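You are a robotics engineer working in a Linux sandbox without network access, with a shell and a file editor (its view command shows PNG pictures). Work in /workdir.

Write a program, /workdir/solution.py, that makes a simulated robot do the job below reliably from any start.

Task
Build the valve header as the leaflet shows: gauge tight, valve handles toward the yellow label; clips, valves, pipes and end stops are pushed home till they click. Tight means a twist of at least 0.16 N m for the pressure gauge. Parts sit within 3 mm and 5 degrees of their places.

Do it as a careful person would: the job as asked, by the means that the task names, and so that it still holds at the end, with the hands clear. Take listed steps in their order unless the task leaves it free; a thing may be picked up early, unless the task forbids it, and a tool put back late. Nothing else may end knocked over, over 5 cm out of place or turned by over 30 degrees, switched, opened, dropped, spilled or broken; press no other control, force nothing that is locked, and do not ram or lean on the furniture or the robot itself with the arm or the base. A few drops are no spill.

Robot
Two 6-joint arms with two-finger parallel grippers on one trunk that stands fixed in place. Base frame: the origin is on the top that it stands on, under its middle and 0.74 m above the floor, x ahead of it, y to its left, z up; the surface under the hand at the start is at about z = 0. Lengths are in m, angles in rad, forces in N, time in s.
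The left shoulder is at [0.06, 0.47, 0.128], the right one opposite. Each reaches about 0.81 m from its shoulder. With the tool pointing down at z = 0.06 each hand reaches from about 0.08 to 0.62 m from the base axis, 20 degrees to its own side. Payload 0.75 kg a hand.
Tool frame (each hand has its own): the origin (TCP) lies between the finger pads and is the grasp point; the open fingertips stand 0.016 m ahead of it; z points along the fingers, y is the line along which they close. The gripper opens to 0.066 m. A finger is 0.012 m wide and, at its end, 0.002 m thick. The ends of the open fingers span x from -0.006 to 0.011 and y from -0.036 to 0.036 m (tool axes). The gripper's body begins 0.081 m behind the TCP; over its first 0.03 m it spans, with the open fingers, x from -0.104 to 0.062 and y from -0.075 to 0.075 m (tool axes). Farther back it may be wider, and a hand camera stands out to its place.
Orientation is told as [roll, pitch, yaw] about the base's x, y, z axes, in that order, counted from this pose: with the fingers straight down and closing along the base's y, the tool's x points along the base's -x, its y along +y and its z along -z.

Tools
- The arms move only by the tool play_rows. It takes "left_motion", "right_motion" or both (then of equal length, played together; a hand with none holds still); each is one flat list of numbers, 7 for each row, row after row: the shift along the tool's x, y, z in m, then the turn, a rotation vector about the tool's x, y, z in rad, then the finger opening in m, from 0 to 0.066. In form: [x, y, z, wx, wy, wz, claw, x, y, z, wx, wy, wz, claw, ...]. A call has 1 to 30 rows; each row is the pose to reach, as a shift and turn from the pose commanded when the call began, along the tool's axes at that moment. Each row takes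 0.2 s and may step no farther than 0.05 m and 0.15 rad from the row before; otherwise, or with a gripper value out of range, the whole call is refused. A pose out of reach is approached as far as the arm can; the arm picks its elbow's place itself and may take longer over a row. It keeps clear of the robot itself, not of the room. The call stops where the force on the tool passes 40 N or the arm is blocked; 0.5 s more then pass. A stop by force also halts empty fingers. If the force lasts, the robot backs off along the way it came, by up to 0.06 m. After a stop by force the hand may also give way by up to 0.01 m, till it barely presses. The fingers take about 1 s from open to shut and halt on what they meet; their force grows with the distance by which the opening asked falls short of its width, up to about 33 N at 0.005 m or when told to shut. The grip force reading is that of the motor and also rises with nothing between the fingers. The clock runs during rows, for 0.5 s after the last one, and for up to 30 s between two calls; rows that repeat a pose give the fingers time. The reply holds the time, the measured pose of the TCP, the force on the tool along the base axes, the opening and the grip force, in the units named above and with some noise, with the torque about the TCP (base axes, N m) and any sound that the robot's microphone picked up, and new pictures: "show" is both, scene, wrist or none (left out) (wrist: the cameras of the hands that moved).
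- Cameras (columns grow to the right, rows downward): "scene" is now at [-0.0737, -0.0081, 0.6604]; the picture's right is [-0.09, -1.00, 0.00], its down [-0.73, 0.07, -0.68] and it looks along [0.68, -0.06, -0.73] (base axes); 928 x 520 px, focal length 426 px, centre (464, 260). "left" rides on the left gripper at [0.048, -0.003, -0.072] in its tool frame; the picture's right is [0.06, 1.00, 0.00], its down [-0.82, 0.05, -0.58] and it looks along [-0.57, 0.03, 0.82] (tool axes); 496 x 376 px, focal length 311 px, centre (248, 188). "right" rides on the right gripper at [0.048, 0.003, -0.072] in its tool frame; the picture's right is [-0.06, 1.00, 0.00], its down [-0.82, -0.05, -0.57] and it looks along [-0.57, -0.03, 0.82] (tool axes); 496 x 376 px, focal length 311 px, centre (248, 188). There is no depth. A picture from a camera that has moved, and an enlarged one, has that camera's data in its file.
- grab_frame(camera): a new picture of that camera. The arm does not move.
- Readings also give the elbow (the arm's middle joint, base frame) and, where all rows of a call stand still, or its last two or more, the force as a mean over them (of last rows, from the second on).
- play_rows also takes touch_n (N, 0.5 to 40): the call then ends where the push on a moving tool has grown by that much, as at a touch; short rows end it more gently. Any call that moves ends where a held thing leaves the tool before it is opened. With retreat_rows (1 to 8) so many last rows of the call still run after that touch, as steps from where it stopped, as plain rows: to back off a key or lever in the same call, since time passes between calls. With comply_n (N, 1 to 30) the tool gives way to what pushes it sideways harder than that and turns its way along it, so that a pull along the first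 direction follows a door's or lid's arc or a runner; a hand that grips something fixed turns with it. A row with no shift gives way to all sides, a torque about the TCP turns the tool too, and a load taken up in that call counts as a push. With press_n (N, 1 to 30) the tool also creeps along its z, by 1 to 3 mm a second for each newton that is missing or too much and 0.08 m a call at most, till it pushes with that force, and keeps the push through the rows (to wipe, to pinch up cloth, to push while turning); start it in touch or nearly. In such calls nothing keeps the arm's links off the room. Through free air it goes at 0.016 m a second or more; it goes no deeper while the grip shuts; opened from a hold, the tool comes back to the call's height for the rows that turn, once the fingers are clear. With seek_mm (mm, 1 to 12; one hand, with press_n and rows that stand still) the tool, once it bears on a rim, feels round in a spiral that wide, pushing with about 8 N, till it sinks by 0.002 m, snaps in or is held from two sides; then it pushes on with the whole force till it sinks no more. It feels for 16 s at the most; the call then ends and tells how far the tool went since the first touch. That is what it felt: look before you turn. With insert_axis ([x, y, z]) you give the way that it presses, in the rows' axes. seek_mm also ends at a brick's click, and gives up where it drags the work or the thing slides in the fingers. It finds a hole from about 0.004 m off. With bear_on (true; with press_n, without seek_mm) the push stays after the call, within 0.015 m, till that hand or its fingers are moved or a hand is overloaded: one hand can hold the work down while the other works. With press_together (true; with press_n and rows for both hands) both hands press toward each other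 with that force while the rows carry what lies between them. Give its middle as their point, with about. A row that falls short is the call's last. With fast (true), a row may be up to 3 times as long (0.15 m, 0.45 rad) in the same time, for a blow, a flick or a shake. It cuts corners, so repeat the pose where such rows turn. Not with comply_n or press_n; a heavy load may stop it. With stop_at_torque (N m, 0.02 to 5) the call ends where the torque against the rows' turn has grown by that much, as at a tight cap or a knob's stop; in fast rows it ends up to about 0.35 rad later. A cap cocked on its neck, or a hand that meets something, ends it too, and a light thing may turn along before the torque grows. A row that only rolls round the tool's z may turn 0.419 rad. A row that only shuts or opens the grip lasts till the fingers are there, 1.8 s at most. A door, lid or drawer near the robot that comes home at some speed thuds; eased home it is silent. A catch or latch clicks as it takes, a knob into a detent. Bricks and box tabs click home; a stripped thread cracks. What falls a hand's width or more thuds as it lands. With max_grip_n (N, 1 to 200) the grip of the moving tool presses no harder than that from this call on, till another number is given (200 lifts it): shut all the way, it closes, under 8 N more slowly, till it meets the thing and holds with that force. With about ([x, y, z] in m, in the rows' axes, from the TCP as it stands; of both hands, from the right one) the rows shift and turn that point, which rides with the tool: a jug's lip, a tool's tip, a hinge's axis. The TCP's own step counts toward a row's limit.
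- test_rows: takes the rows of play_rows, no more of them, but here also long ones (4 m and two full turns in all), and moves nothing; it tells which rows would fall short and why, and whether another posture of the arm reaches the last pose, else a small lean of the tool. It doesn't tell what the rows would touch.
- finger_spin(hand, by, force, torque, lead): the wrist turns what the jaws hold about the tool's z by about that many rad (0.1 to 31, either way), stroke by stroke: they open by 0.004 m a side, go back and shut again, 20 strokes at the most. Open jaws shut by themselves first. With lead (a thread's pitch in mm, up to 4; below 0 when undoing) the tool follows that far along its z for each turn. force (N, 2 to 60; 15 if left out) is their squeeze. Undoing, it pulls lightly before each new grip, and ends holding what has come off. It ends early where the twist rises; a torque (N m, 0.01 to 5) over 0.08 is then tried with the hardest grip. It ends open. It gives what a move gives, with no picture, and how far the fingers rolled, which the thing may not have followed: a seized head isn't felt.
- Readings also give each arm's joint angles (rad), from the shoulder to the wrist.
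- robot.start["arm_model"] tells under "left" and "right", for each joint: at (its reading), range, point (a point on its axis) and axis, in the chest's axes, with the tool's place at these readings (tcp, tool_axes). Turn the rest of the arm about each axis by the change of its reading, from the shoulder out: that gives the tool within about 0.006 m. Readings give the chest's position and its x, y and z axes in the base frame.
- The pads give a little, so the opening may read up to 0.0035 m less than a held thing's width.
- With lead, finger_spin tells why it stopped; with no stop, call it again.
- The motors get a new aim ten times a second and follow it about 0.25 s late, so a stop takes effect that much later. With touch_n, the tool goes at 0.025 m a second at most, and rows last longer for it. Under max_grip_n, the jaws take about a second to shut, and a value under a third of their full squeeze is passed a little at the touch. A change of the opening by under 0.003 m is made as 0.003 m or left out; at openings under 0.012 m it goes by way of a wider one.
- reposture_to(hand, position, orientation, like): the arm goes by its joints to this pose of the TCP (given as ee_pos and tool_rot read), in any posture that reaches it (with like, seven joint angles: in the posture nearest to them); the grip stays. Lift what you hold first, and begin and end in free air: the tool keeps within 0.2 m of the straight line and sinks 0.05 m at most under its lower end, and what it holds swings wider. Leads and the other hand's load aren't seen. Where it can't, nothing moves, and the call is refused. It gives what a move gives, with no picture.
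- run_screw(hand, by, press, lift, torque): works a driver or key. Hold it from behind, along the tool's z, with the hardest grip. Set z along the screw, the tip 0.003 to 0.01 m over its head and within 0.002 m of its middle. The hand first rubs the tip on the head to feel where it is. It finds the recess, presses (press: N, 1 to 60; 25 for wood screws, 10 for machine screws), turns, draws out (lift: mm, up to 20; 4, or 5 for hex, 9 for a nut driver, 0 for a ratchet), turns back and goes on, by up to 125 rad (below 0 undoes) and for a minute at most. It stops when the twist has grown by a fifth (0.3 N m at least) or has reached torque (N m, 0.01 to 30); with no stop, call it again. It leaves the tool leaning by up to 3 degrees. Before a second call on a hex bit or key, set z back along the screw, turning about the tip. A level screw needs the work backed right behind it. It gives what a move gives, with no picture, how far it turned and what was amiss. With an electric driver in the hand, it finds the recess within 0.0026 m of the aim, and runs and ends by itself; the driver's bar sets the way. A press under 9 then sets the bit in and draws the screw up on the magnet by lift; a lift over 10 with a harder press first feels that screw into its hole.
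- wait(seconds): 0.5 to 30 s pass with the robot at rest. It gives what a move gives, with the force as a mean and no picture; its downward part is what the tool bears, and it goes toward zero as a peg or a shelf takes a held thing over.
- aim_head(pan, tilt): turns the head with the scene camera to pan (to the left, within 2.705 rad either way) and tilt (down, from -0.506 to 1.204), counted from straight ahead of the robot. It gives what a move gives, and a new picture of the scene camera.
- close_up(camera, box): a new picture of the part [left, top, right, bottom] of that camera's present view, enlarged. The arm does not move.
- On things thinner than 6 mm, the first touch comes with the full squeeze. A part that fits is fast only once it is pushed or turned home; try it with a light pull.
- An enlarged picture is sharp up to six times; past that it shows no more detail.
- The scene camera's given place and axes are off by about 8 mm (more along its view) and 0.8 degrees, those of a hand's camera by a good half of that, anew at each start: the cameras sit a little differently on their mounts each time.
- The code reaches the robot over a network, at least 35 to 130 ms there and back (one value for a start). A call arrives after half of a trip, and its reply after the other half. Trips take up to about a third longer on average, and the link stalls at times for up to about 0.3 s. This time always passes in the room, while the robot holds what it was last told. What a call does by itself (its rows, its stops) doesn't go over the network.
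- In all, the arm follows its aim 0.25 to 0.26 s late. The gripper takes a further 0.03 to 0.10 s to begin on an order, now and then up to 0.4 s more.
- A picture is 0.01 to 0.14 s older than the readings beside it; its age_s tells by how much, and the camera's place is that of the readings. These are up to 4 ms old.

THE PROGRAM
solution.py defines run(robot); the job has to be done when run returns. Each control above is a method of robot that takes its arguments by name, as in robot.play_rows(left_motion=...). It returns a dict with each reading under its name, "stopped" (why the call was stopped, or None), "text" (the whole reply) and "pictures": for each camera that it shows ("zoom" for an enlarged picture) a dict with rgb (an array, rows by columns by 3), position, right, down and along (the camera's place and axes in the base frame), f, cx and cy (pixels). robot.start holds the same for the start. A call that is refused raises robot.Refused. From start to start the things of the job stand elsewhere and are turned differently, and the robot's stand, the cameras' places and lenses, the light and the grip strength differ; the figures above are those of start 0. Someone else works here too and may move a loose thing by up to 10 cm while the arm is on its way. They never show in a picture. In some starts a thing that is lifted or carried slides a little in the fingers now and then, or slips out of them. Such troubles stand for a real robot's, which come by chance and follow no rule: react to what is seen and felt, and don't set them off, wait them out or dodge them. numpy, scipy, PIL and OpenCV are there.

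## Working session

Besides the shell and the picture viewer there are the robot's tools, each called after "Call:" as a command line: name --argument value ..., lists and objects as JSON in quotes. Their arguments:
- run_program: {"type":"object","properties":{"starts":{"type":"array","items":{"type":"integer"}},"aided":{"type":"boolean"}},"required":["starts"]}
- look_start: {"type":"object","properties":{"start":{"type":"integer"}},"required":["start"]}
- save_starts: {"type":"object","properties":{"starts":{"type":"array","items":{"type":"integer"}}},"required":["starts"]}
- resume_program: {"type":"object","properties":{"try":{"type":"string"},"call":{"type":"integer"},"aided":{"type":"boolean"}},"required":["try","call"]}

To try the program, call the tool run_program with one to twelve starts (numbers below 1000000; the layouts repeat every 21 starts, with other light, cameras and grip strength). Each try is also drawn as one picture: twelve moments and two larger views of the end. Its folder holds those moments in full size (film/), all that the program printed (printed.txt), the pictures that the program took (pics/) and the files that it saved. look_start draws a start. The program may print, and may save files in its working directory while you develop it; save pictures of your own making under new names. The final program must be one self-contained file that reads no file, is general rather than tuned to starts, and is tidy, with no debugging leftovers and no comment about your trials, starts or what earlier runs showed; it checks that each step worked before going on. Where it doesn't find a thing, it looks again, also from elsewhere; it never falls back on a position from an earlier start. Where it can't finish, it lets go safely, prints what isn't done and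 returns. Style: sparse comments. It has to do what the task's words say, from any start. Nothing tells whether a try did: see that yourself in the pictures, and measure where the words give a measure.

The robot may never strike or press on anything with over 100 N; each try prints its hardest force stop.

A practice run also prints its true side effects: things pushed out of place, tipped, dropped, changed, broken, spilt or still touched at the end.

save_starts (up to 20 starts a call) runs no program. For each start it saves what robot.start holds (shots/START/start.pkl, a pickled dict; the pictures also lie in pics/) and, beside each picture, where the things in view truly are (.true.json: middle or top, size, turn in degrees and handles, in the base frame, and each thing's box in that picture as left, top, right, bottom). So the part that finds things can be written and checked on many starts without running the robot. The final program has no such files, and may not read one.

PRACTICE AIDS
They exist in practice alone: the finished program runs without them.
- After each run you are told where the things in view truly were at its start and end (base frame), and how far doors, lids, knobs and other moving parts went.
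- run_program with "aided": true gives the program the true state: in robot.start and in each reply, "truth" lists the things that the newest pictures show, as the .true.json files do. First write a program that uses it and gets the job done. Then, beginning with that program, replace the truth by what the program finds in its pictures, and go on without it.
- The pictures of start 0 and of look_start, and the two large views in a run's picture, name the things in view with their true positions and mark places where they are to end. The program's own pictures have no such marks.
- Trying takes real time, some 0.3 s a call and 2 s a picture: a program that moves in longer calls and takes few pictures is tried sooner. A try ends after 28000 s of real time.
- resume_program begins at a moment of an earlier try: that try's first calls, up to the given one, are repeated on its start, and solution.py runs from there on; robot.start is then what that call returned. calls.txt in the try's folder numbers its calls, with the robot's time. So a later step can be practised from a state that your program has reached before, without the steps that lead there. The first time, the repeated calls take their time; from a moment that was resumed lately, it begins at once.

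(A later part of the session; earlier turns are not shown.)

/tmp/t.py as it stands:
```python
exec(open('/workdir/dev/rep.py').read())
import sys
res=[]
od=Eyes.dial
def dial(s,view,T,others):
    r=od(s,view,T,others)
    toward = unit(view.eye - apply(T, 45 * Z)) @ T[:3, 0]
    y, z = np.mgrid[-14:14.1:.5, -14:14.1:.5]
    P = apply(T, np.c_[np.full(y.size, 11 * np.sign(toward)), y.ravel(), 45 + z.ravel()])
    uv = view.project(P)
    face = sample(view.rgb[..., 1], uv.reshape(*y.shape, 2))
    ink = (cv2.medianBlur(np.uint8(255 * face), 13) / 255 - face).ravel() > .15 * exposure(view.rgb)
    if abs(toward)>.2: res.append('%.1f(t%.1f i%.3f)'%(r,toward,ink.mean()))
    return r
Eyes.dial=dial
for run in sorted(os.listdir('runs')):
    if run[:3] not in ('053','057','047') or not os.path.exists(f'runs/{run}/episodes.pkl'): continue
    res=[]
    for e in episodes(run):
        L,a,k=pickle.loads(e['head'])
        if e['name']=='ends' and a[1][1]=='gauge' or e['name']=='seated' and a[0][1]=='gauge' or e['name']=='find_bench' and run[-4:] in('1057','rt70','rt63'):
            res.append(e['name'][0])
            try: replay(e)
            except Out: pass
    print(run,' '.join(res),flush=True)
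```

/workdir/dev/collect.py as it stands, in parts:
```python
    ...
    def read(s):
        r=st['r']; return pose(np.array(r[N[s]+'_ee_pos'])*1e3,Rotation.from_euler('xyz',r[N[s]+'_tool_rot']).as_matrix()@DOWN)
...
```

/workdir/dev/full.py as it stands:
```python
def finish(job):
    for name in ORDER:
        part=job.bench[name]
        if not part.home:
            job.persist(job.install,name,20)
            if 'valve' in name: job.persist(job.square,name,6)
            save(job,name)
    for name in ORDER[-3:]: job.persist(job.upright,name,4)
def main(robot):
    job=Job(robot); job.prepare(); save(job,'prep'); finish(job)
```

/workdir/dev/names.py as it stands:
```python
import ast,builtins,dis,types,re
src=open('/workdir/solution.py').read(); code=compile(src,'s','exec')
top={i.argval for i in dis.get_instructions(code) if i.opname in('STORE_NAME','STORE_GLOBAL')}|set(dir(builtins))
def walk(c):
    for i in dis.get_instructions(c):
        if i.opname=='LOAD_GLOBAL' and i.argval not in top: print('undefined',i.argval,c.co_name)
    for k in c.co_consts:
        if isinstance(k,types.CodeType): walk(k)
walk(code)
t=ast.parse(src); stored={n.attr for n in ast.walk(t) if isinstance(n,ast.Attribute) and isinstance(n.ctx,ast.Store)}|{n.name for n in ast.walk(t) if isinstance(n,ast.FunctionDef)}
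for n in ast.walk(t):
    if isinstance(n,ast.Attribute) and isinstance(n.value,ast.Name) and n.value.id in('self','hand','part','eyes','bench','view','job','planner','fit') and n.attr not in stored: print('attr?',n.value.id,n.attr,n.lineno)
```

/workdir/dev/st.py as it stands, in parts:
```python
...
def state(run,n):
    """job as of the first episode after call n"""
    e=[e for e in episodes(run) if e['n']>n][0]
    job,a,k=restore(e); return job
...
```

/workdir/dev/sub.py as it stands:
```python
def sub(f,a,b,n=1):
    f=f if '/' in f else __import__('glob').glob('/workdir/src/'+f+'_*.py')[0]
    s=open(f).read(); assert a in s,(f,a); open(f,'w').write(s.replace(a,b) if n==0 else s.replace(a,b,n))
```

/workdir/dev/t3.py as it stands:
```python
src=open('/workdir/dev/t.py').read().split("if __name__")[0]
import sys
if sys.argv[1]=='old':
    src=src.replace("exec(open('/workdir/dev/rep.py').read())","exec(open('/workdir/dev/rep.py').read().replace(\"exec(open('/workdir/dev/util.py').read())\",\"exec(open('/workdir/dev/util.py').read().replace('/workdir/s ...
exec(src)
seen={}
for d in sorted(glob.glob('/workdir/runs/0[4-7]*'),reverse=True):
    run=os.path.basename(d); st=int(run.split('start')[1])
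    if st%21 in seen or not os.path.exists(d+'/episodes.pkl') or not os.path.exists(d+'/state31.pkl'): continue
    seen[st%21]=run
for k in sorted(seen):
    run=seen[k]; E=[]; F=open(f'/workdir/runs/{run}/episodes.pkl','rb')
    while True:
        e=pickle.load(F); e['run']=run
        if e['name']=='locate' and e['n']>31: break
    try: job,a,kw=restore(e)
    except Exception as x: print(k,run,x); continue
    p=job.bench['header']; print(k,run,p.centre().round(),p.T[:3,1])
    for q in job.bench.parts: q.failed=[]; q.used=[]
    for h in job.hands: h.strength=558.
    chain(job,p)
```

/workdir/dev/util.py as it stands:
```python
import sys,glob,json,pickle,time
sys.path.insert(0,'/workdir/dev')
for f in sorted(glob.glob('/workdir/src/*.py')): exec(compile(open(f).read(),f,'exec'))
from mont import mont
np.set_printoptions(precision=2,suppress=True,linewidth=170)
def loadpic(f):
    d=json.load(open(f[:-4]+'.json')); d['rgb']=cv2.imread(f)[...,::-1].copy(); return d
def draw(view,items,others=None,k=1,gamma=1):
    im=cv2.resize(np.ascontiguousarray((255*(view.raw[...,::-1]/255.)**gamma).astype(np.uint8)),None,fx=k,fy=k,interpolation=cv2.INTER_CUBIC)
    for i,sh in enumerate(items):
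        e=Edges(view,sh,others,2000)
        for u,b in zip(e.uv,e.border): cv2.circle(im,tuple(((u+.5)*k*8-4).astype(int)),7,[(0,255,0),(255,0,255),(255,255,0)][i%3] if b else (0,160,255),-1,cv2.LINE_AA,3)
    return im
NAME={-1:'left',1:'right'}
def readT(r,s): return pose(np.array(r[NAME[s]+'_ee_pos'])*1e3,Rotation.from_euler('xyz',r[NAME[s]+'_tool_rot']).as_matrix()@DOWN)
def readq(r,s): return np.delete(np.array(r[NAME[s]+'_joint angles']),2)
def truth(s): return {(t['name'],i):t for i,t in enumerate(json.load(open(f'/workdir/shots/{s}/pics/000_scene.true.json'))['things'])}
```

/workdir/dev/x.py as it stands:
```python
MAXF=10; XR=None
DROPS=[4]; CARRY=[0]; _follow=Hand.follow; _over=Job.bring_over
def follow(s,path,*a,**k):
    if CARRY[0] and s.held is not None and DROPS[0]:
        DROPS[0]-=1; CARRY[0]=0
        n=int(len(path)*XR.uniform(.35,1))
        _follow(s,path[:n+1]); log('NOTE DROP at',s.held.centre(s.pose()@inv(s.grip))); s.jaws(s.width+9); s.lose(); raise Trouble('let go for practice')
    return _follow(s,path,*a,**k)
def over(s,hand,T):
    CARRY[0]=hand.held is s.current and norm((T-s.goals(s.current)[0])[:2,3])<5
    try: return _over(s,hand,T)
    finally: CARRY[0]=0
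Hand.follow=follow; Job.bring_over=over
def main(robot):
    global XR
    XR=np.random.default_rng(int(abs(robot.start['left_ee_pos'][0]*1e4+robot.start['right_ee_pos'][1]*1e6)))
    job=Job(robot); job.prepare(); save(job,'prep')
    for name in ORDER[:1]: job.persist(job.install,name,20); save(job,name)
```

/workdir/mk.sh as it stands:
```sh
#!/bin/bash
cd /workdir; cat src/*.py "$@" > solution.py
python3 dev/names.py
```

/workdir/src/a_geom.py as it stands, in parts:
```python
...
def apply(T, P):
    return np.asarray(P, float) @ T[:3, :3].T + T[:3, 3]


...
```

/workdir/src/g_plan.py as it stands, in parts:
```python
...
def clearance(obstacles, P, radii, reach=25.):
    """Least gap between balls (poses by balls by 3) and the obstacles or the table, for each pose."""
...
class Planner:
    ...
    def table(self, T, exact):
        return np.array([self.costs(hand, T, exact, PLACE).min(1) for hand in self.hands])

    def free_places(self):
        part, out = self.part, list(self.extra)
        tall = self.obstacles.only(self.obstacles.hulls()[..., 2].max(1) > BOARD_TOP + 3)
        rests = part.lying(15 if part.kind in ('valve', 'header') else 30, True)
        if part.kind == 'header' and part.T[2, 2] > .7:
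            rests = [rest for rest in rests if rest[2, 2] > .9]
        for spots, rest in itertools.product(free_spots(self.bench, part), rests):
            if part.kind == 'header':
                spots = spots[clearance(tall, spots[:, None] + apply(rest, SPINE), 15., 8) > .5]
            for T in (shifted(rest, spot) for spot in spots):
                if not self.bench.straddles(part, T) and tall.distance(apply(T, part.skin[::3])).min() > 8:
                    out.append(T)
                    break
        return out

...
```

```bash
cd /workdir; cat > /tmp/e.py <<'E'
exec(open('dev/sub.py').read())
sub('g',"""                spots = spots[clearance(tall, spots[:, None] + apply(rest, SPINE), 15., 8) > .5]
""","""                P = spots[:, None] + apply(rest, SPINE)
                inside = (P[..., :2] > self.bench.table[0] - 20) & (P[..., :2] < self.bench.table[1] + 20)
                spots = spots[inside.all((1, 2)) & (clearance(tall, P, 15., 8) > .5)]
""")
sub('/workdir/dev/t3.py',"not os.path.exists(d+'/state31.pkl')","not glob.glob(d+'/state[23]?.pkl')")
sub('/workdir/dev/t3.py',"e['n']>31","e['n']>min(int(f.split('state')[1][:-4]) for f in glob.glob(f'/workdir/runs/{run}/state*.pkl'))")
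E
python3 /tmp/e.py; (python3 dev/t3.py old > /tmp/old.txt 2>&1 & python3 dev/t3.py new > /tmp/new.txt 2>&1; wait); grep -c . /tmp/old.txt /tmp/new.txt; diff <(sed 's/ [0-9]*s$//' /tmp/old.txt) <(sed 's/ [0-9]*s$//' /tmp/new.txt) -U1 | cut -c1-130; grep -c start /tmp/new.txt; awk '{print $NF}' /tmp/new.txt | grep 's$' | sort -n | tail -3
```

```text
/tmp/old.txt:103
/tmp/new.txt:103
--- /dev/fd/63	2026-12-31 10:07:39.797094163 +0000
+++ /dev/fd/62	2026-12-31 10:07:39.797094163 +0000
@@ -6,6 +6,6 @@
   plan header right w 15.8 firm False cost 25.8 pad [  0.  -23.   27.5] z [ 0.68  0.18 -0.71] y [ 0.24 -0.97 -0.02] [  0. -48.   
-  plan header right w 15.8 firm False cost 20.1 pad [  0.  -23.   27.5] z [ 0.7  -0.   -0.72] y [-0.02 -1.   -0.01] [  0. -40.   
-  plan header right w 15.8 firm True cost 16.4 pad [  0.  -23.   27.5] z [ 0.5   0.5  -0.71] y [ 0.69 -0.72 -0.02] False
-   put False [ 543. -460.   16.] spigots [0. 0. 1.] long [ 1. -0.  0.] z [-0.18  0.68 -0.71]
-  plan header right w 25.4 firm True cost 2.0 pad [ 0. -5.  1.] z [ 0.38 -0.   -0.92] y [ 0.  1. -0.] False
+  plan header right w 15.8 firm False cost 17.7 pad [  0.  -23.   27.5] z [ 0.7  -0.   -0.72] y [-0.02 -1.   -0.01] [  0. -40.   
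+  plan header right w 15.8 firm True cost 14.0 pad [  0.  -23.   27.5] z [ 0.5   0.5  -0.71] y [ 0.69 -0.72 -0.02] False
+   put False [ 318. -438.   16.] spigots [0. 0. 1.] long [-0.71  0.71  0.  ] z [-0.35 -0.61 -0.71]
+  plan header right w 25.4 firm True cost 0.7 pad [ 0. -5.  1.] z [-0.27  0.27 -0.92] y [0.71 0.71 0.  ] False
    put True [428. -46.  57.] spigots [0. 0. 1.] long [-0.  1.  0.] z [-0.    0.38 -0.92]
@@ -16,6 +16,6 @@
 3 071_start318 [606. -28.  31.] [-0.13 -0.99  0.01]
-  plan header right w 15.8 firm False cost 19.4 pad [  0.  -23.   27.5] z [ 0.27  0.65 -0.71] y [ 0.92 -0.38 -0.  ] [-80. -96.   
-  plan header right w 15.8 firm True cost 14.8 pad [  0.  -23.   27.5] z [ 0.35  0.14 -0.93] y [ 0.38 -0.92  0.  ] False
-   put False [ 523. -459.   16.] spigots [0. 0. 1.] long [0.97 0.26 0.  ] z [-0.27  0.27 -0.92]
-  plan header right w 25.4 firm True cost 1.3 pad [ 0. -5.  1.] z [ 0.37  0.1  -0.92] y [ 0.26 -0.97  0.  ] False
+  plan header right w 15.8 firm False cost 14.4 pad [  0.  -23.   27.5] z [ 0.27  0.65 -0.71] y [ 0.92 -0.38 -0.  ] [-80. -96.   
+  plan header right w 25.4 firm True cost 10.0 pad [ 0. -5.  1.] z [ 0.04  0.37 -0.93] y [ 0.99 -0.13 -0.01] False
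+   put False [ 301. -443.   16.] spigots [0. 0. 1.] long [ 0.26 -0.97  0.  ] z [-0.1   0.37 -0.92]
+  plan header right w 25.4 firm True cost 0.9 pad [ 0. -5.  1.] z [ 0.1  -0.37 -0.92] y [-0.97 -0.26  0.  ] False
    put True [431. -42.  57.] spigots [0. 0. 1.] long [-0.01  1.    0.  ] z [-0.    0.38 -0.92]
@@ -30,6 +30,6 @@
 6 071_start321 [604. -23.  31.] [ 0.34 -0.94 -0.01]
-  plan header right w 15.8 firm False cost 18.7 pad [  0.  -23.   27.5] z [ 0.29  0.64 -0.71] y [ 0.9  -0.43 -0.01] [ -48. -144. 
-  plan header right w 15.8 firm True cost 14.1 pad [  0.  -23.   27.5] z [ 0.35  0.13 -0.93] y [ 0.34 -0.94 -0.01] False
-   put False [ 523. -459.   16.] spigots [0. 0. 1.] long [0.97 0.26 0.  ] z [-0.1   0.37 -0.92]
-  plan header right w 25.4 firm True cost 1.5 pad [ 0. -5.  1.] z [ 0.37  0.1  -0.92] y [ 0.26 -0.97  0.  ] False
+  plan header right w 15.8 firm False cost 16.8 pad [  0.  -23.   27.5] z [ 0.29  0.64 -0.71] y [ 0.9  -0.43 -0.01] [ -48. -144. 
+  plan header right w 15.8 firm True cost 12.2 pad [  0.  -23.   27.5] z [ 0.29  0.64 -0.71] y [ 0.9  -0.43 -0.01] False
+   put False [ 298. -478.   16.] spigots [0. 0. 1.] long [-0.71  0.71  0.  ] z [ 0.   -0.71 -0.71]
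+  plan header right w 25.4 firm True cost 0.9 pad [ 0. -5.  1.] z [-0.27  0.27 -0.92] y [0.71 0.71 0.  ] False
    put True [417. -48.  57.] spigots [0. 0. 1.] long [-0.01  1.    0.  ] z [-0.    0.38 -0.92]
@@ -52,7 +52,7 @@
    put True [ 497. -380.   12.] spigots [0.79 0.61 0.01] long [-0.16  0.19  0.97] z [-0.01  0.04 -1.  ]
-  plan header right w 15.8 firm False cost 22.2 pad [  0.  -23.   27.5] z [ 0.86  0.31 -0.4 ] y [-0.34  0.94  0.  ] [ -64. -144. 
-  plan header right w 15.8 firm True cost 16.1 pad [  0.  -23.   27.5] z [ 0.69  0.05 -0.72] y [ 0.08 -1.    0.  ] False
-   put False [ 403. -401.   16.] spigots [0. 0. 1.] long [ 0.87 -0.5   0.  ] z [ 0.18  0.68 -0.71]
-  plan header right w 15.8 firm True cost 4.9 pad [  0.  -23.   27.5] z [ 0.5  -0.5  -0.71] y [-0.71 -0.71  0.  ] False
-   put True [418.  48.  57.] spigots [0. 0. 1.] long [0.01 1.   0.  ] z [ 0.19  0.68 -0.71]
+  plan header right w 15.8 firm False cost 22.1 pad [  0.  -23.   27.5] z [ 0.86  0.31 -0.4 ] y [-0.34  0.94  0.  ] [ -64. -144. 
+  plan header right w 15.8 firm True cost 16.0 pad [  0.  -23.   27.5] z [ 0.69  0.05 -0.72] y [ 0.08 -1.    0.  ] False
+   put False [ 423. -420.   16.] spigots [0. 0. 1.] long [ 1. -0.  0.] z [-0.18  0.68 -0.71]
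+  plan header right w 15.8 firm True cost 5.4 pad [  0.  -23.   27.5] z [ 0.35 -0.61 -0.71] y [-0.87 -0.5   0.  ] False
+   put True [418.  48.  57.] spigots [0. 0. 1.] long [0.01 1.   0.  ] z [ 0.62  0.35 -0.71]
 11 068_start221 [591.  50.  30.] [0. 1. 0.]
@@ -62,7 +62,7 @@
 12 068_start306 [609.   5.  31.] [-0.14 -0.99  0.  ]
-  plan header right w 15.8 firm False cost 22.3 pad [  0.  -23.   27.5] z [ 0.85  0.35 -0.39] y [-0.38  0.93 -0.  ] [ -24. -176. 
-  plan header right w 15.8 firm True cost 15.5 pad [  0.  -23.   27.5] z [ 0.43  0.56 -0.71] y [ 0.79 -0.61 -0.  ] False
-   put False [ 537. -459.   16.] spigots [0. 0. 1.] long [-0.97  0.26  0.  ] z [ 0.5  -0.5  -0.71]
-  plan header right w 15.8 firm True cost 3.4 pad [  0.  -23.   27.5] z [-0.    0.38 -0.92] y [ 1. -0.  0.] False
-   put True [422. -38.  57.] spigots [0. 0. 1.] long [0. 1. 0.] z [ 0.37  0.1  -0.92]
+  plan header right w 15.8 firm False cost 19.2 pad [  0.  -23.   27.5] z [ 0.85  0.35 -0.39] y [-0.38  0.93 -0.  ] [ -24. -176. 
+  plan header right w 15.8 firm True cost 12.4 pad [  0.  -23.   27.5] z [ 0.43  0.56 -0.71] y [ 0.79 -0.61 -0.  ] False
+   put False [ 301. -443.   16.] spigots [0. 0. 1.] long [ 0.26 -0.97  0.  ] z [ 0.18  0.68 -0.71]
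+  plan header right w 25.4 firm True cost 0.8 pad [ 0. -5.  1.] z [ 0.1  -0.37 -0.92] y [-0.97 -0.26  0.  ] False
+   put True [422. -38.  57.] spigots [0. 0. 1.] long [0. 1. 0.] z [ 0.    0.38 -0.92]
 13 043_start55 [611.   4.  31.] [ 0.08  1.   -0.01]
@@ -84,6 +84,6 @@
 17 067_start227 [615.   1.  31.] [ 0.12 -0.99 -0.01]
-  plan header right w 15.8 firm False cost 21.4 pad [  0.  -23.   27.5] z [ 0.43  0.56 -0.71] y [-0.79  0.61  0.01] [ -64. -168. 
-  plan header right w 15.8 firm True cost 13.3 pad [  0.  -23.   27.5] z [ 0.37  0.05 -0.93] y [ 0.12 -0.99 -0.01] False
-   put False [ 543. -479.   16.] spigots [0. 0. 1.] long [0.97 0.26 0.  ] z [-0.1   0.37 -0.92]
-  plan header right w 25.4 firm True cost 0.9 pad [ 0. -5.  1.] z [ 0.37  0.1  -0.92] y [ 0.26 -0.97  0.  ] False
+  plan header right w 15.8 firm False cost 19.8 pad [  0.  -23.   27.5] z [ 0.43  0.56 -0.71] y [-0.79  0.61  0.01] [ -64. -168. 
+  plan header right w 15.8 firm True cost 11.8 pad [  0.  -23.   27.5] z [ 0.37  0.05 -0.93] y [ 0.12 -0.99 -0.01] False
+   put False [ 437. -479.   16.] spigots [0. 0. 1.] long [-0.87  0.5   0.  ] z [-0.19 -0.33 -0.92]
+  plan header right w 25.4 firm True cost 0.7 pad [ 0. -5.  1.] z [-0.33  0.19 -0.92] y [0.5  0.87 0.  ] False
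    put True [434. -52.  57.] spigots [0. 0. 1.] long [-0.01  1.    0.  ] z [-0.    0.38 -0.92]
@@ -99,5 +99,5 @@
   plan header left w 15.8 firm False cost 18.2 pad [  0.  -23.   27.5] z [ 0.37 -0.06 -0.93] y [-0.17 -0.99  0.  ] [-40.   0.   0
-  plan header left w 15.8 firm True cost 16.1 pad [  0.  -23.   27.5] z [ 0.66  0.24 -0.71] y [ 0.34 -0.94 -0.  ] False
-   put False [497. 481.  16.] spigots [0. 0. 1.] long [-0.97  0.26  0.  ] z [ 0.   -0.71 -0.71]
-  plan header left w 25.4 firm True cost 1.2 pad [ 0. -5.  1.] z [ 0.37 -0.1  -0.92] y [-0.26 -0.97  0.  ] False
+  plan header left w 15.8 firm True cost 15.7 pad [  0.  -23.   27.5] z [ 0.37 -0.06 -0.93] y [-0.17 -0.99  0.  ] False
+   put False [523. 479.  16.] spigots [0. 0. 1.] long [ 0.97 -0.26  0.  ] z [ 0.19  0.33 -0.92]
+  plan header left w 25.4 firm True cost 2.0 pad [ 0. -5.  1.] z [-0.37  0.1  -0.92] y [0.26 0.97 0.  ] False
    put True [405.  60.  57.] spigots [0. 0. 1.] long [-0.01  1.    0.  ] z [ 0.   -0.38 -0.92]
21
9s
10s
15s
```

```bash
cd /workdir; ./mk.sh dev/tail.py dev/full.py dev/x.py; df -h /workdir | tail -1
```

```text
/dev/vda        252G   13G   69G  16% /
```

Call:
run_program --starts '[315,317,320,314,318,321,306,227]' --aided true

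```text
start 315: the program ran to its end; ended at 623 s after 268 calls; force stops 0; side effects: none; picture: runs/072_start315/film.png
truly, at the start (base frame, m): brass header middle [0.575, 0.041, 0.039], turned 90.0 degrees; saddle clip middle [0.558, -0.192, 0.024], turned -107.0 degrees; saddle clip middle [0.611, 0.258, 0.024], turned -19.0 degrees; pressure gauge middle [0.6, 0.36, 0.049], turned 90.0 degrees; red push-fit valve middle [0.599, -0.235, 0.024], turned 164.0 degrees; white push-fit valve middle [0.632, -0.054, 0.024], turned 69.0 degrees; blue push-fit valve middle [0.293, -0.196, 0.01], turned 173.0 degrees; red pipe length middle [0.52, 0.285, 0.057], turned 90.0 degrees; white pipe length middle [0.445, 0.285, 0.057], turned 90.0 degrees; blue pipe length middle [0.37, 0.285, 0.057], turned 90.0 degrees; red end stop middle [0.478, -0.335, 0.011], turned 102.0 degrees; white end stop middle [0.522, 0.369, 0.025], turned 15.0 degrees; blue end stop middle [0.482, -0.27, 0.025], turned -21.0 degrees; leaflet middle [0.168, -0.022, 0.133], turned 92.0 degrees; header mount middle [0.425, 0.05, 0.042], turned 90.0 degrees; valve header board middle [0.485, 0.05, 0.016], turned 90.0 degrees
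truly, at the end (base frame, m): brass header middle [0.501, 0.222, 0.033], turned 105.0 degrees; saddle clip middle [0.558, -0.192, 0.024], turned -107.0 degrees; saddle clip middle [0.611, 0.258, 0.024], turned -19.0 degrees; pressure gauge middle [0.6, 0.36, 0.049], turned 90.0 degrees; red push-fit valve middle [0.599, -0.235, 0.024], turned 164.0 degrees; white push-fit valve middle [0.632, -0.054, 0.024], turned 68.0 degrees; blue push-fit valve middle [0.293, -0.196, 0.01], turned 173.0 degrees; red pipe length middle [0.519, 0.285, 0.057], turned 93.0 degrees; white pipe length middle [0.444, 0.284, 0.057], turned 99.0 degrees; blue pipe length middle [0.37, 0.285, 0.057], turned 90.0 degrees; red end stop middle [0.478, -0.335, 0.011], turned 102.0 degrees; white end stop middle [0.522, 0.369, 0.025], turned 15.0 degrees; blue end stop middle [0.482, -0.27, 0.025], turned -21.0 degrees; valve header board middle [0.485, 0.05, 0.016], turned 90.0 degrees; header mount middle [0.424, 0.05, 0.042], turned 90.0 degrees; scrap tray middle [0.3, 0.495, 0.013], turned 90.0 degrees

start 317: the program ran to its end; ended at 786 s after 356 calls; force stops 0; side effects: manifold bar was dropped, not set down; picture: runs/072_start317/film.png
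truly, at the start (base frame, m): brass header middle [0.575, 0.041, 0.039], turned 90.0 degrees; saddle clip middle [0.496, -0.232, 0.024], turned 131.0 degrees; saddle clip middle [0.64, 0.295, 0.016], turned 89.0 degrees; pressure gauge middle [0.354, 0.359, 0.025], turned 148.0 degrees; red push-fit valve middle [0.527, -0.185, 0.045], turned 90.0 degrees; white push-fit valve middle [0.472, -0.169, 0.024], turned 178.0 degrees; blue push-fit valve middle [0.386, -0.212, 0.024], turned -52.0 degrees; red pipe length middle [0.52, 0.285, 0.057], turned 90.0 degrees; white pipe length middle [0.445, 0.285, 0.057], turned 90.0 degrees; blue pipe length middle [0.37, 0.285, 0.057], turned 90.0 degrees; red end stop middle [0.672, -0.035, 0.011], turned -67.0 degrees; white end stop middle [0.479, 0.416, 0.011], turned -64.0 degrees; blue end stop middle [0.391, -0.297, 0.025], turned 128.0 degrees; leaflet middle [0.186, 0.146, 0.133], turned 88.0 degrees; header mount middle [0.425, 0.05, 0.042], turned 90.0 degrees; valve header board middle [0.485, 0.05, 0.016], turned 90.0 degrees
truly, at the end (base frame, m): brass header middle [0.425, 0.041, 0.066], turned 91.0 degrees; saddle clip middle [0.496, -0.232, 0.024], turned 131.0 degrees; saddle clip middle [0.64, 0.295, 0.016], turned 89.0 degrees; pressure gauge middle [0.354, 0.359, 0.025], turned 148.0 degrees; red push-fit valve middle [0.527, -0.185, 0.045], turned 90.0 degrees; white push-fit valve middle [0.472, -0.169, 0.024], turned 178.0 degrees; blue push-fit valve middle [0.386, -0.212, 0.024], turned -52.0 degrees; red pipe length middle [0.52, 0.284, 0.057], turned 95.0 degrees; white pipe length middle [0.445, 0.285, 0.057], turned 97.0 degrees; blue pipe length middle [0.37, 0.285, 0.057], turned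 90.0 degrees; red end stop middle [0.672, -0.035, 0.011], turned -67.0 degrees; white end stop middle [0.479, 0.416, 0.011], turned -64.0 degrees; blue end stop middle [0.391, -0.297, 0.025], turned 128.0 degrees; scrap tray middle [0.3, 0.495, 0.013], turned 90.0 degrees

start 320: the program ran to its end; ended at 338 s after 202 calls; force stops 0; side effects: none; picture: runs/072_start320/film.png
truly, at the start (base frame, m): brass header middle [0.575, 0.041, 0.039], turned 90.0 degrees; saddle clip middle [0.502, -0.154, 0.024], turned -70.0 degrees; saddle clip middle [0.595, 0.316, 0.024], turned 104.0 degrees; pressure gauge middle [0.628, 0.165, 0.025], turned -95.0 degrees; red push-fit valve middle [0.528, -0.098, 0.024], turned -52.0 degrees; white push-fit valve middle [0.522, -0.226, 0.024], turned -173.0 degrees; blue push-fit valve middle [0.332, -0.124, 0.023], turned -179.0 degrees; red pipe length middle [0.52, 0.285, 0.057], turned 90.0 degrees; white pipe length middle [0.445, 0.285, 0.057], turned 90.0 degrees; blue pipe length middle [0.37, 0.285, 0.057], turned 90.0 degrees; red end stop middle [0.39, -0.35, 0.011], turned 122.0 degrees; white end stop middle [0.491, 0.331, 0.025], turned 103.0 degrees; blue end stop middle [0.641, -0.268, 0.025], turned 21.0 degrees; header mount middle [0.425, 0.05, 0.042], turned 90.0 degrees; leaflet middle [0.203, 0.12, 0.133], turned 90.0 degrees; scrap tray middle [0.3, 0.495, 0.013], turned 90.0 degrees
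truly, at the end (base frame, m): brass header middle [0.425, 0.042, 0.066], turned 90.0 degrees; saddle clip middle [0.502, -0.154, 0.024], turned -70.0 degrees; saddle clip middle [0.595, 0.316, 0.024], turned 104.0 degrees; pressure gauge middle [0.628, 0.165, 0.025], turned -95.0 degrees; red push-fit valve middle [0.518, -0.091, 0.024], turned -19.0 degrees; white push-fit valve middle [0.522, -0.226, 0.024], turned -173.0 degrees; blue push-fit valve middle [0.332, -0.124, 0.023], turned -179.0 degrees; red pipe length middle [0.52, 0.285, 0.057], turned 90.0 degrees; white pipe length middle [0.445, 0.285, 0.057], turned 90.0 degrees; blue pipe length middle [0.37, 0.285, 0.057], turned 90.0 degrees; red end stop middle [0.39, -0.35, 0.011], turned 122.0 degrees; white end stop middle [0.491, 0.331, 0.025], turned 103.0 degrees; blue end stop middle [0.641, -0.268, 0.025], turned 21.0 degrees; scrap tray middle [0.3, 0.495, 0.013], turned 90.0 degrees

start 314: the program ran to its end; ended at 711 s after 363 calls; force stops 0; side effects: manifold pipe red on the floor; manifold bar was dropped, not set down; picture: runs/072_start314/film.png
truly, at the start (base frame, m): brass header middle [0.566, 0.094, 0.039], turned -85.0 degrees; saddle clip middle [0.558, -0.142, 0.024], turned -71.0 degrees; saddle clip middle [0.607, 0.312, 0.024], turned -72.0 degrees; pressure gauge middle [0.537, 0.349, 0.025], turned -168.0 degrees; red push-fit valve middle [0.59, -0.241, 0.024], turned 162.0 degrees; white push-fit valve middle [0.43, -0.237, 0.024], turned 163.0 degrees; blue push-fit valve middle [0.31, -0.113, 0.02], turned 139.0 degrees; red pipe length middle [0.52, 0.285, 0.057], turned 90.0 degrees; white pipe length middle [0.445, 0.285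, 0.057], turned 90.0 degrees; blue pipe length middle [0.37, 0.285, 0.057], turned 90.0 degrees; red end stop middle [0.394, -0.327, 0.011], turned 56.0 degrees; white end stop middle [0.423, 0.454, 0.011], turned 65.0 degrees; blue end stop middle [0.529, -0.354, 0.011], turned 103.0 degrees; leaflet middle [0.167, 0.099, 0.133], turned 87.0 degrees; header mount middle [0.425, 0.05, 0.042], turned 90.0 degrees; scrap tray middle [0.3, 0.495, 0.013], turned 90.0 degrees
truly, at the end (base frame, m): brass header middle [0.424, 0.04, 0.066], turned 90.0 degrees; saddle clip middle [0.565, -0.15, 0.024], turned -51.0 degrees; saddle clip middle [0.608, 0.312, 0.024], turned -72.0 degrees; pressure gauge middle [0.573, 0.357, 0.025], turned -161.0 degrees; red push-fit valve middle [0.59, -0.241, 0.024], turned 162.0 degrees; white push-fit valve middle [0.432, -0.408, 0.01], turned 162.0 degrees; blue push-fit valve middle [0.309, -0.114, 0.02], turned 139.0 degrees; white pipe length middle [0.445, 0.285, 0.057], turned 90.0 degrees; blue pipe length middle [0.37, 0.285, 0.057], turned 90.0 degrees; red end stop middle [0.394, -0.327, 0.011], turned 56.0 degrees; white end stop middle [0.424, 0.453, 0.011], turned 65.0 degrees; blue end stop middle [0.529, -0.354, 0.011], turned 103.0 degrees; scrap tray middle [0.3, 0.495, 0.013], turned 90.0 degrees

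start 318: the program ran to its end; ended at 804 s after 360 calls; force stops 0; side effects: none; picture: runs/072_start318/film.png
truly, at the start (base frame, m): brass header middle [0.602, -0.031, 0.039], turned -97.0 degrees; saddle clip middle [0.505, -0.343, 0.024], turned 177.0 degrees; saddle clip middle [0.552, 0.254, 0.024], turned 165.0 degrees; pressure gauge middle [0.58, 0.166, 0.025], turned -101.0 degrees; red push-fit valve middle [0.462, -0.308, 0.024], turned -64.0 degrees; white push-fit valve middle [0.594, -0.325, 0.024], turned 47.0 degrees; blue push-fit valve middle [0.306, -0.13, 0.019], turned 148.0 degrees; red pipe length middle [0.52, 0.185, 0.057], turned 90.0 degrees; white pipe length middle [0.445, 0.185, 0.057], turned 90.0 degrees; blue pipe length middle [0.37, 0.185, 0.057], turned 90.0 degrees; red end stop middle [0.395, -0.444, 0.011], turned 89.0 degrees; white end stop middle [0.528, 0.355, 0.011], turned -92.0 degrees; blue end stop middle [0.665, -0.264, 0.012], turned 93.0 degrees; leaflet middle [0.176, -0.058, 0.133], turned 87.0 degrees; header mount middle [0.425, -0.05, 0.042], turned 90.0 degrees; valve header board middle [0.485, -0.05, 0.016], turned 90.0 degrees
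truly, at the end (base frame, m): brass header middle [0.406, -0.138, 0.078], turned 122.0 degrees; saddle clip middle [0.505, -0.343, 0.024], turned 177.0 degrees; saddle clip middle [0.552, 0.254, 0.024], turned 165.0 degrees; pressure gauge middle [0.58, 0.166, 0.025], turned -101.0 degrees; red push-fit valve middle [0.462, -0.309, 0.024], turned -64.0 degrees; white push-fit valve middle [0.594, -0.325, 0.024], turned 47.0 degrees; blue push-fit valve middle [0.306, -0.13, 0.019], turned 148.0 degrees; red pipe length middle [0.52, 0.185, 0.057], turned 90.0 degrees; white pipe length middle [0.445, 0.185, 0.057], turned 90.0 degrees; blue pipe length middle [0.37, 0.185, 0.057], turned 90.0 degrees; red end stop middle [0.395, -0.444, 0.011], turned 89.0 degrees; white end stop middle [0.528, 0.355, 0.011], turned -92.0 degrees; blue end stop middle [0.665, -0.264, 0.012], turned 93.0 degrees; scrap tray middle [0.3, 0.395, 0.013], turned 90.0 degrees; header mount middle [0.425, -0.05, 0.042], turned 90.0 degrees; leaflet middle [0.176, -0.058, 0.133], turned 87.0 degrees

start 321: the program ran to its end; ended at 662 s after 313 calls; force stops 0; side effects: none; picture: runs/072_start321/film.png
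truly, at the start (base frame, m): brass header middle [0.612, -0.021, 0.039], turned -71.0 degrees; saddle clip middle [0.48, -0.338, 0.024], turned -6.0 degrees; saddle clip middle [0.369, 0.25, 0.024], turned -40.0 degrees; pressure gauge middle [0.579, 0.245, 0.025], turned -124.0 degrees; red push-fit valve middle [0.64, -0.354, 0.024], turned 6.0 degrees; white push-fit valve middle [0.436, -0.314, 0.024], turned 103.0 degrees; blue push-fit valve middle [0.309, -0.241, 0.02], turned 142.0 degrees; red pipe length middle [0.52, 0.185, 0.057], turned 90.0 degrees; white pipe length middle [0.445, 0.185, 0.057], turned 90.0 degrees; blue pipe length middle [0.37, 0.185, 0.057], turned 90.0 degrees; red end stop middle [0.561, -0.38, 0.025], turned 157.0 degrees; white end stop middle [0.53, 0.337, 0.011], turned 172.0 degrees; blue end stop middle [0.357, -0.426, 0.011], turned 57.0 degrees; header mount middle [0.425, -0.05, 0.042], turned 90.0 degrees; leaflet middle [0.166, -0.066, 0.133], turned 91.0 degrees; valve header board middle [0.485, -0.05, 0.016], turned 90.0 degrees
truly, at the end (base frame, m): brass header middle [0.425, -0.059, 0.066], turned 90.0 degrees; saddle clip middle [0.515, -0.349, 0.024], turned 174.0 degrees; saddle clip middle [0.369, 0.25, 0.024], turned -40.0 degrees; pressure gauge middle [0.579, 0.245, 0.025], turned -124.0 degrees; red push-fit valve middle [0.64, -0.355, 0.024], turned 6.0 degrees; white push-fit valve middle [0.433, -0.314, 0.024], turned 99.0 degrees; blue push-fit valve middle [0.309, -0.241, 0.02], turned 141.0 degrees; red pipe length middle [0.52, 0.185, 0.057], turned 90.0 degrees; white pipe length middle [0.445, 0.185, 0.057], turned 90.0 degrees; blue pipe length middle [0.37, 0.185, 0.057], turned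 90.0 degrees; red end stop middle [0.561, -0.38, 0.025], turned 157.0 degrees; white end stop middle [0.53, 0.337, 0.011], turned 172.0 degrees; blue end stop middle [0.357, -0.426, 0.011], turned 57.0 degrees; scrap tray middle [0.3, 0.395, 0.013], turned 90.0 degrees

start 306: the program ran to its end; ended at 756 s after 373 calls; force stops 0; side effects: none; picture: runs/072_start306/film.png
truly, at the start (base frame, m): brass header middle [0.615, -0.001, 0.039], turned -97.0 degrees; saddle clip middle [0.621, -0.244, 0.024], turned -169.0 degrees; saddle clip middle [0.6, 0.19, 0.024], turned 90.0 degrees; pressure gauge middle [0.635, 0.252, 0.025], turned -42.0 degrees; red push-fit valve middle [0.515, -0.311, 0.025], turned 82.0 degrees; white push-fit valve middle [0.515, -0.242, 0.024], turned -119.0 degrees; blue push-fit valve middle [0.344, -0.251, 0.024], turned -155.0 degrees; red pipe length middle [0.52, 0.185, 0.057], turned 90.0 degrees; white pipe length middle [0.445, 0.185, 0.057], turned 90.0 degrees; blue pipe length middle [0.37, 0.185, 0.057], turned 90.0 degrees; red end stop middle [0.671, -0.313, 0.011], turned -117.0 degrees; white end stop middle [0.526, 0.237, 0.025], turned 19.0 degrees; blue end stop middle [0.539, -0.374, 0.025], turned -83.0 degrees; leaflet middle [0.187, -0.023, 0.133], turned 87.0 degrees; header mount middle [0.425, -0.05, 0.042], turned 90.0 degrees; valve header board middle [0.485, -0.05, 0.016], turned 90.0 degrees
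truly, at the end (base frame, m): brass header middle [0.425, -0.059, 0.066], turned 90.0 degrees; saddle clip middle [0.66, -0.268, 0.016], turned 86.0 degrees; saddle clip middle [0.6, 0.19, 0.024], turned 90.0 degrees; pressure gauge middle [0.635, 0.252, 0.025], turned -43.0 degrees; red push-fit valve middle [0.515, -0.311, 0.025], turned 82.0 degrees; white push-fit valve middle [0.533, -0.262, 0.024], turned -121.0 degrees; blue push-fit valve middle [0.345, -0.252, 0.024], turned -154.0 degrees; red pipe length middle [0.52, 0.185, 0.057], turned 90.0 degrees; white pipe length middle [0.445, 0.185, 0.057], turned 90.0 degrees; blue pipe length middle [0.37, 0.185, 0.057], turned 90.0 degrees; red end stop middle [0.671, -0.313, 0.011], turned -117.0 degrees; white end stop middle [0.526, 0.237, 0.025], turned 19.0 degrees; blue end stop middle [0.534, -0.359, 0.025], turned -81.0 degrees; scrap tray middle [0.3, 0.395, 0.013], turned 90.0 degrees

start 227: the program ran to its end; ended at 332 s after 181 calls; force stops 0; side effects: none; picture: runs/072_start227/film.png
truly, at the start (base frame, m): brass header middle [0.61, 0.007, 0.039], turned -84.0 degrees; saddle clip middle [0.606, -0.32, 0.024], turned -69.0 degrees; saddle clip middle [0.628, 0.236, 0.024], turned 1.0 degrees; pressure gauge middle [0.533, 0.24, 0.025], turned -169.0 degrees; red push-fit valve middle [0.45, -0.344, 0.024], turned 69.0 degrees; white push-fit valve middle [0.635, -0.26, 0.024], turned 42.0 degrees; blue push-fit valve middle [0.33, -0.219, 0.024], turned 86.0 degrees; red pipe length middle [0.52, 0.185, 0.057], turned 90.0 degrees; white pipe length middle [0.445, 0.185, 0.057], turned 90.0 degrees; blue pipe length middle [0.37, 0.185, 0.057],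 turned 90.0 degrees; red end stop middle [0.683, -0.218, 0.011], turned 80.0 degrees; white end stop middle [0.417, 0.254, 0.025], turned -84.0 degrees; blue end stop middle [0.607, -0.39, 0.025], turned 72.0 degrees; leaflet middle [0.181, -0.056, 0.133], turned 92.0 degrees; header mount middle [0.425, -0.05, 0.042], turned 90.0 degrees; valve header board middle [0.485, -0.05, 0.016], turned 90.0 degrees
truly, at the end (base frame, m): brass header middle [0.425, -0.059, 0.066], turned 90.0 degrees; saddle clip middle [0.606, -0.32, 0.024], turned -69.0 degrees; saddle clip middle [0.628, 0.236, 0.024], turned 1.0 degrees; pressure gauge middle [0.533, 0.24, 0.025], turned -169.0 degrees; red push-fit valve middle [0.45, -0.344, 0.024], turned 69.0 degrees; white push-fit valve middle [0.636, -0.26, 0.024], turned 40.0 degrees; blue push-fit valve middle [0.33, -0.219, 0.024], turned 86.0 degrees; red pipe length middle [0.52, 0.185, 0.057], turned 90.0 degrees; white pipe length middle [0.445, 0.185, 0.057], turned 90.0 degrees; blue pipe length middle [0.37, 0.185, 0.057], turned 90.0 degrees; red end stop middle [0.683, -0.218, 0.011], turned 80.0 degrees; white end stop middle [0.417, 0.254, 0.025], turned -84.0 degrees; blue end stop middle [0.607, -0.39, 0.025], turned 72.0 degrees; scrap tray middle [0.3, 0.395, 0.013], turned 90.0 degrees
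```

```bash
cd /workdir; for s in 315 318 317; do echo == $s; grep -E 'PRINT|plan |DROP|inspect header| put|left the tool|Traceback|grip [0-9]' runs/072_start$s/log.txt | cut -c1-190 | tail -62; done
```

```text
== 315
[76]   grip 0.51 w25.7 [ 0.  -0.2  0.3][0.7 0.  0.1] true[478.  58.  83.] 91.0 90
[76]  put False [517.1 460.8  16. ] z [ 3.7 -1.1 -9.2] 1s
[79]   grip 0.46 w25.7 [-1.6  0.1  2.8][-0.8 -0.  -0.2] true[528. 474.  52.] 165.0 91
[85] plan header left w 15.8 firm True cost 4.0 z [-1.4 -5.4 -8.3] at [520.7 459.4  15.1] False 1s
[95]   grip 0.18 w15.3 [-11.3   1.3  12.5][ -0.6 -21.5   3.7] true[530. 476.  44.] 162.0 67
[95]  put True [423.   41.5  57.5] z [ 5.7 -0.2 -8.2] 0s
[97] NOTE DROP at [468.4 215.4 216.7]
[98] PRINT header: let go for practice
[101]   inspect header 0 None False
[103]   inspect header 0 None False
[107]   inspect header 1 left (array([488.2, 227.7,  30.3]), array([9.7, 2.5, 0. ]))
[107] plan header left w 25.4 firm False cost 23.5 z [  0.  -0. -10.] at [488.2 227.7  30.3] False 36s
[116] PRINT header: the fingers do not get round the header
[122]   inspect header 1 None False
[124]   inspect header 0 None False
[127]   inspect header 1 left (array([496.8, 183.2,  30.6]), array([ 9.6,  2.7, -0. ]))
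[127] plan header left w 15.8 firm True cost 23.2 z [ -0.  -0. -10.] at [496.8 183.2  30.6] False 43s
[136]    ! play_rows stopped in row 4 (left hand): the held thing left the tool; the commanded pose is now the measured one []
[136] PRINT header: it slipped out of the fingers
[142]   inspect header 0 None False
[144]   inspect header 0 None False
[148]   inspect header 1 left False
[151]   inspect header 1 left (array([493.7, 217.9,  30.2]), array([ 9.7,  2.5, -0. ]))
[151] plan header left w 15.8 firm True cost 16.0 z [ -0.  -0. -10.] at [493.7 217.9  30.2] False 3s
[155] PRINT header: the header does not lie as thought
[159]   inspect header 1 None False
[161]   inspect header 0 None False
[164]   inspect header 1 left (array([495. , 181.1,  41.8]), array([ 9.7,  2.4, -0.7]))
[164] plan header left w 25.4 firm False cost 22.0 z [-0.2 -2.1 -9.8] at [495.  181.1  41.8] False 47s
[172] PRINT header: the fingers do not get round the header
[178]   inspect header 1 None (array([483.7, 215.4,  39.1]), array([7. , 1.8, 6.9]))
[180] plan header left w 15.8 firm True cost 3.6 z [ 0.  -1.7 -9.9] at [483.7 215.4  39.1] False 1s
[184] PRINT header: the header is not to be seen
[189]   inspect header 1 None False
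[191]   inspect header 0 None False
[194]   inspect header 1 left False
[197]   inspect header 1 left False
[199]   inspect header 0 left False
[202]   inspect header 1 left False
[205]   inspect header 1 left False
[208]   inspect header 0 right False
[210]   inspect header 0 right False
[212]   inspect header 0 right False
[214]   inspect header 0 right False
[214] PRINT header: the header is not to be found
[218]   inspect header 1 None False
[220]   inspect header 0 None False
[223]   inspect header 1 left False
[226]   inspect header 1 left (array([488.2, 216.3,  30.7]), array([9.7, 2.4, 0. ]))
[226] plan header left w 25.4 firm False cost 17.3 z [  0.1  -0.  -10. ] at [488.2 216.3  30.7] False 2s
[232] PRINT header: the header does not lie as thought
[238]   inspect header 1 None False
[240]   inspect header 0 None False
[243]   inspect header 1 left (array([495.1, 182.4,  42.1]), array([ 9.7,  2.3, -0.4]))
[243] plan header left w 25.4 firm False cost 22.1 z [ 0.1 -2.  -9.8] at [495.1 182.4  42.1] False 40s
[250] PRINT header: the header does not lie as thought
[254]   inspect header 1 None False
[256]   inspect header 0 None False
[259]   inspect header 1 left (array([489.5, 218.9,  43.4]), array([ 8.2,  2.4, -5.2]))
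[259] plan header left w 31.0 firm False cost 19.5 z [-3.  -0.2 -9.5] at [489.5 218.9  43.4] False 4s
[268]    ! play_rows stopped in row 5 (left hand): the held thing left the tool; the commanded pose is now the measured one []
[268] PRINT header: it slipped out of the fingers
== 318
[194]   inspect header 0 left False
[196]   inspect header 0 left False
[198]   inspect header 0 left False
[200]   inspect header 0 left False
[205]   inspect header 0 right False
[208]   inspect header 1 right False
[210]   inspect header 0 right False
[212]   inspect header 0 right False
[212] PRINT header: the header is not to be found
[216]   inspect header 1 None False
[218]   inspect header 0 None False
[222]   inspect header 1 right False
[227]   inspect header 0 left False
[229]   inspect header 0 left False
[231]   inspect header 0 left False
[233]   inspect header 0 left False
[237]   inspect header 1 right False
[240]   inspect header 1 right False
[242]   inspect header 0 right False
[245]   inspect header 1 right False
[245] PRINT header: the header is not to be found
[249]   inspect header 1 None False
[251]   inspect header 0 None False
[254]   inspect header 1 right False
[258]   inspect header 0 left False
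[261]   inspect header 1 left (array([ 410.5, -117.9,   71.2]), array([-8.1, -4.6, -3.5]))
[261] plan header right w 25.4 firm False cost 21.1 z [ 3.3  1.3 -9.3] at [ 410.5 -117.9   71.2] False 16s
[266] PRINT header: the header does not lie as thought
[270]   inspect header 1 None False
[272]   inspect header 0 None False
[276]   inspect header 1 right False
[281]   inspect header 0 left False
[283]   inspect header 0 left False
[285]   inspect header 0 left False
[287]   inspect header 0 left False
[292]   inspect header 1 right (array([ 430.3, -189.4,   54.9]), array([-9.3, -3.7, -0. ]))
[292] plan header right w 15.8 firm True cost 6.0 z [ 5.2  2.  -8.3] at [ 430.3 -189.4   54.9] False 0s
[295] PRINT header: the header is not to be seen
[302]   inspect header 1 None False
[304]   inspect header 0 None False
[308]   inspect header 1 right False
[313]   inspect header 0 left False
[315]   inspect header 0 left False
[317]   inspect header 0 left False
[319]   inspect header 0 left False
[322]   inspect header 0 right False
[325]   inspect header 1 right False
[327]   inspect header 0 right False
[329]   inspect header 0 right False
[329] PRINT header: the header is not to be found
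[333]   inspect header 1 None False
[335]   inspect header 0 None False
[339]   inspect header 1 right False
[344]   inspect header 0 left False
[346]   inspect header 0 left False
[348]   inspect header 0 left False
[350]   inspect header 0 left False
[353]   inspect header 0 right False
[356]   inspect header 1 right False
[358]   inspect header 0 right False
[360]   inspect header 0 right False
[360] PRINT header: the header is not to be found
== 317
[126]  put True [419.1  51.2  57.5] z [-0.  -3.8 -9.2] 0s
[127] NOTE DROP at [505.8 196.8 197.2]
[128] PRINT header: let go for practice
[132]   inspect header 1 None (array([503.7, 195.1,  31.2]), array([ 0.1, -0. , 10. ]))
[132] plan header left w 25.4 firm True cost 2.2 z [ 1.3 -3.5 -9.3] at [503.7 195.1  31.2] False 1s
[142]   grip 0.28 w25.6 [-0.1 -0.1  0.2][-0.5 -0.   0.1] true[514. 189.  77.] 112.0 0
[142]  put True [419.1  51.2  57.5] z [-0.1 -3.8 -9.2] 0s
[143] NOTE DROP at [479.3 161.2 217.7]
[144] PRINT header: let go for practice
[148]   inspect header 1 None (array([502.4, 172.8,  30.9]), array([9.9, 1.6, 0. ]))
[148] plan header left w 25.4 firm False cost 18.0 z [ 0.3 -2.  -9.8] at [502.4 172.8  30.9] False 4s
[158]   grip 0.41 w25.6 [-0.2  0.1  1.1][-0.4 -0.5  0.1] true[520. 167.  67.] 100.0 90
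[158]  put False [537. 480.  16.] z [ 1.9 -0.1 -9.8] 2s
[161]   grip 0.40 w25.6 [ 0.1  0.  -0. ][-0.1  0.  -0.1] true[549. 488.  55.] -180.0 90
[167] plan header left w 15.8 firm True cost 9.8 z [ 2.1 -5.6 -8. ] at [539.9 479.5  14.3] False 5s
[177]   grip 0.37 w15.1 [-14.2   0.3  16.4][ -0.2 -46.4   0.7] true[556. 489.  41.] -169.0 47
[177]  put False [537.4 481.5  16. ] z [ 1.3  1.2 -9.8] 2s
[179]   grip 0.35 w15.1 [-3.  -0.1  1.2][ 0.3 -5.7  1. ] true[549. 477.  65.] 149.0 5
[185] plan header left w 25.4 firm True cost 3.1 z [ 3.3 -1.9 -9.2] at [539.8 479.9  14.5] False 1s
[195]   grip 0.46 w25.6 [ 0.2  0.  -0.1][-0.  0. -0.] true[551. 477.  63.] 150.0 0
[195]  put True [419.1  51.2  57.5] z [-0.  -3.8 -9.2] 0s
[196] NOTE DROP at [490.  157.5 173.3]
[197] PRINT header: let go for practice
[201]   inspect header 1 None (array([504.3, 181.8,  31.8]), array([9.8, 2.1, 0. ]))
[201] plan header left w 25.4 firm False cost 22.0 z [ 0.4 -1.8 -9.8] at [504.3 181.8  31.8] False 32s
[204] PRINT header: the header is not to be seen
[209]   inspect header 2 None False
[211]   inspect header 0 None False
[215]   inspect header 1 left False
[218]   inspect header 1 left False
[221]   inspect header 1 left False
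[223]   inspect header 0 left False
[226]   inspect header 1 left False
[228]   inspect header 0 left False
[232]   inspect header 0 right False
[234]   inspect header 0 right False
[236]   inspect header 0 right False
[238]   inspect header 0 right False
[238] PRINT header: the header is not to be found
[243]   inspect header 2 None (array([503.8, 182.3,  32.4]), array([9.8, 2.1, 0.1]))
[243] plan header left w 25.4 firm False cost 22.5 z [  0.    0.2 -10. ] at [503.8 182.3  32.4] False 36s
[254]   grip 0.42 w25.6 [ 1.3 -0.2 -0.1][ 1.  -2.9 -0.2] true[517. 178.  72.] 102.0 87
[254]  put False [542.6 478.5  16. ] z [ -0.4   0.4 -10. ] 2s
[257]   grip 0.47 w25.6 [ 0.   0.  -0.1][-0.   0.   0.1] true[534. 474.  56.] -30.0 90
[263] plan header left w 15.8 firm True cost 15.8 z [ 4.7  3.7 -8. ] at [538.8 479.8  13.8] False 2s
[273]   grip 0.28 w15.5 [-11.2  -0.6   8.8][  3.  -21.9   4.3] true[535. 473.  46.] -37.0 70
[273]  put False [577.9 482.1  16. ] z [ 2.5  5.1 -8.3] 2s
[276]   grip 0.38 w15.1 [-0.2  0.5 -1.3][-2.3 -7.8 -6.7] true[590. 475.  66.] 142.0 7
[282] plan header left w 25.4 firm True cost 4.2 z [ 4.1 -3.9 -8.3] at [581.8 482.6  21.6] False 1s
[285] PRINT header: the header does not lie as thought
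[290] plan header left w 15.8 firm True cost 4.9 z [ 3.1 -2.3 -9.2] at [592.2 488.3  15.8] False 1s
[300]   grip 0.40 w15.1 [ 7.  -0.2 10.1][ 0.1 11.9  0.2] true[604. 478.  59.] 135.0 13
[300]  put False [577.9 482.1  16. ] z [ 1.6 -0.9 -9.8] 0s
[302]   grip 0.40 w15.1 [ 6.4 -0.1  6.3][ 0.3 14.  -0.2] true[594. 472.  62.] 135.0 14
[308] plan header left w 25.4 firm True cost 4.2 z [ 4.  -4.  -8.3] at [581.7 479.   21.3] False 1s
[312] PRINT header: the header does not lie as thought
[317] plan header left w 25.4 firm True cost 5.0 z [ 2.6 -2.7 -9.3] at [596.2 487.1  15.5] False 1s
[325] PRINT header: the fingers do not get round the header
[330] plan header left w 15.8 firm True cost 5.1 z [ 3.7  0.9 -9.2] at [592.3 483.6  14.5] False 1s
[340]   grip 0.43 w15.5 [-0.1  0.4  0.9][-0.8 -0.  -0. ] true[604. 477.  61.] 134.0 0
[340]  put True [419.1  51.2  57.5] z [ 3.3 -1.8 -9.2] 0s
[343]   grip 0.45 w15.5 [-0.1  0.1  0.2][-0.1  0.  -0.1] true[425.  42. 107.] 91.0 0
```

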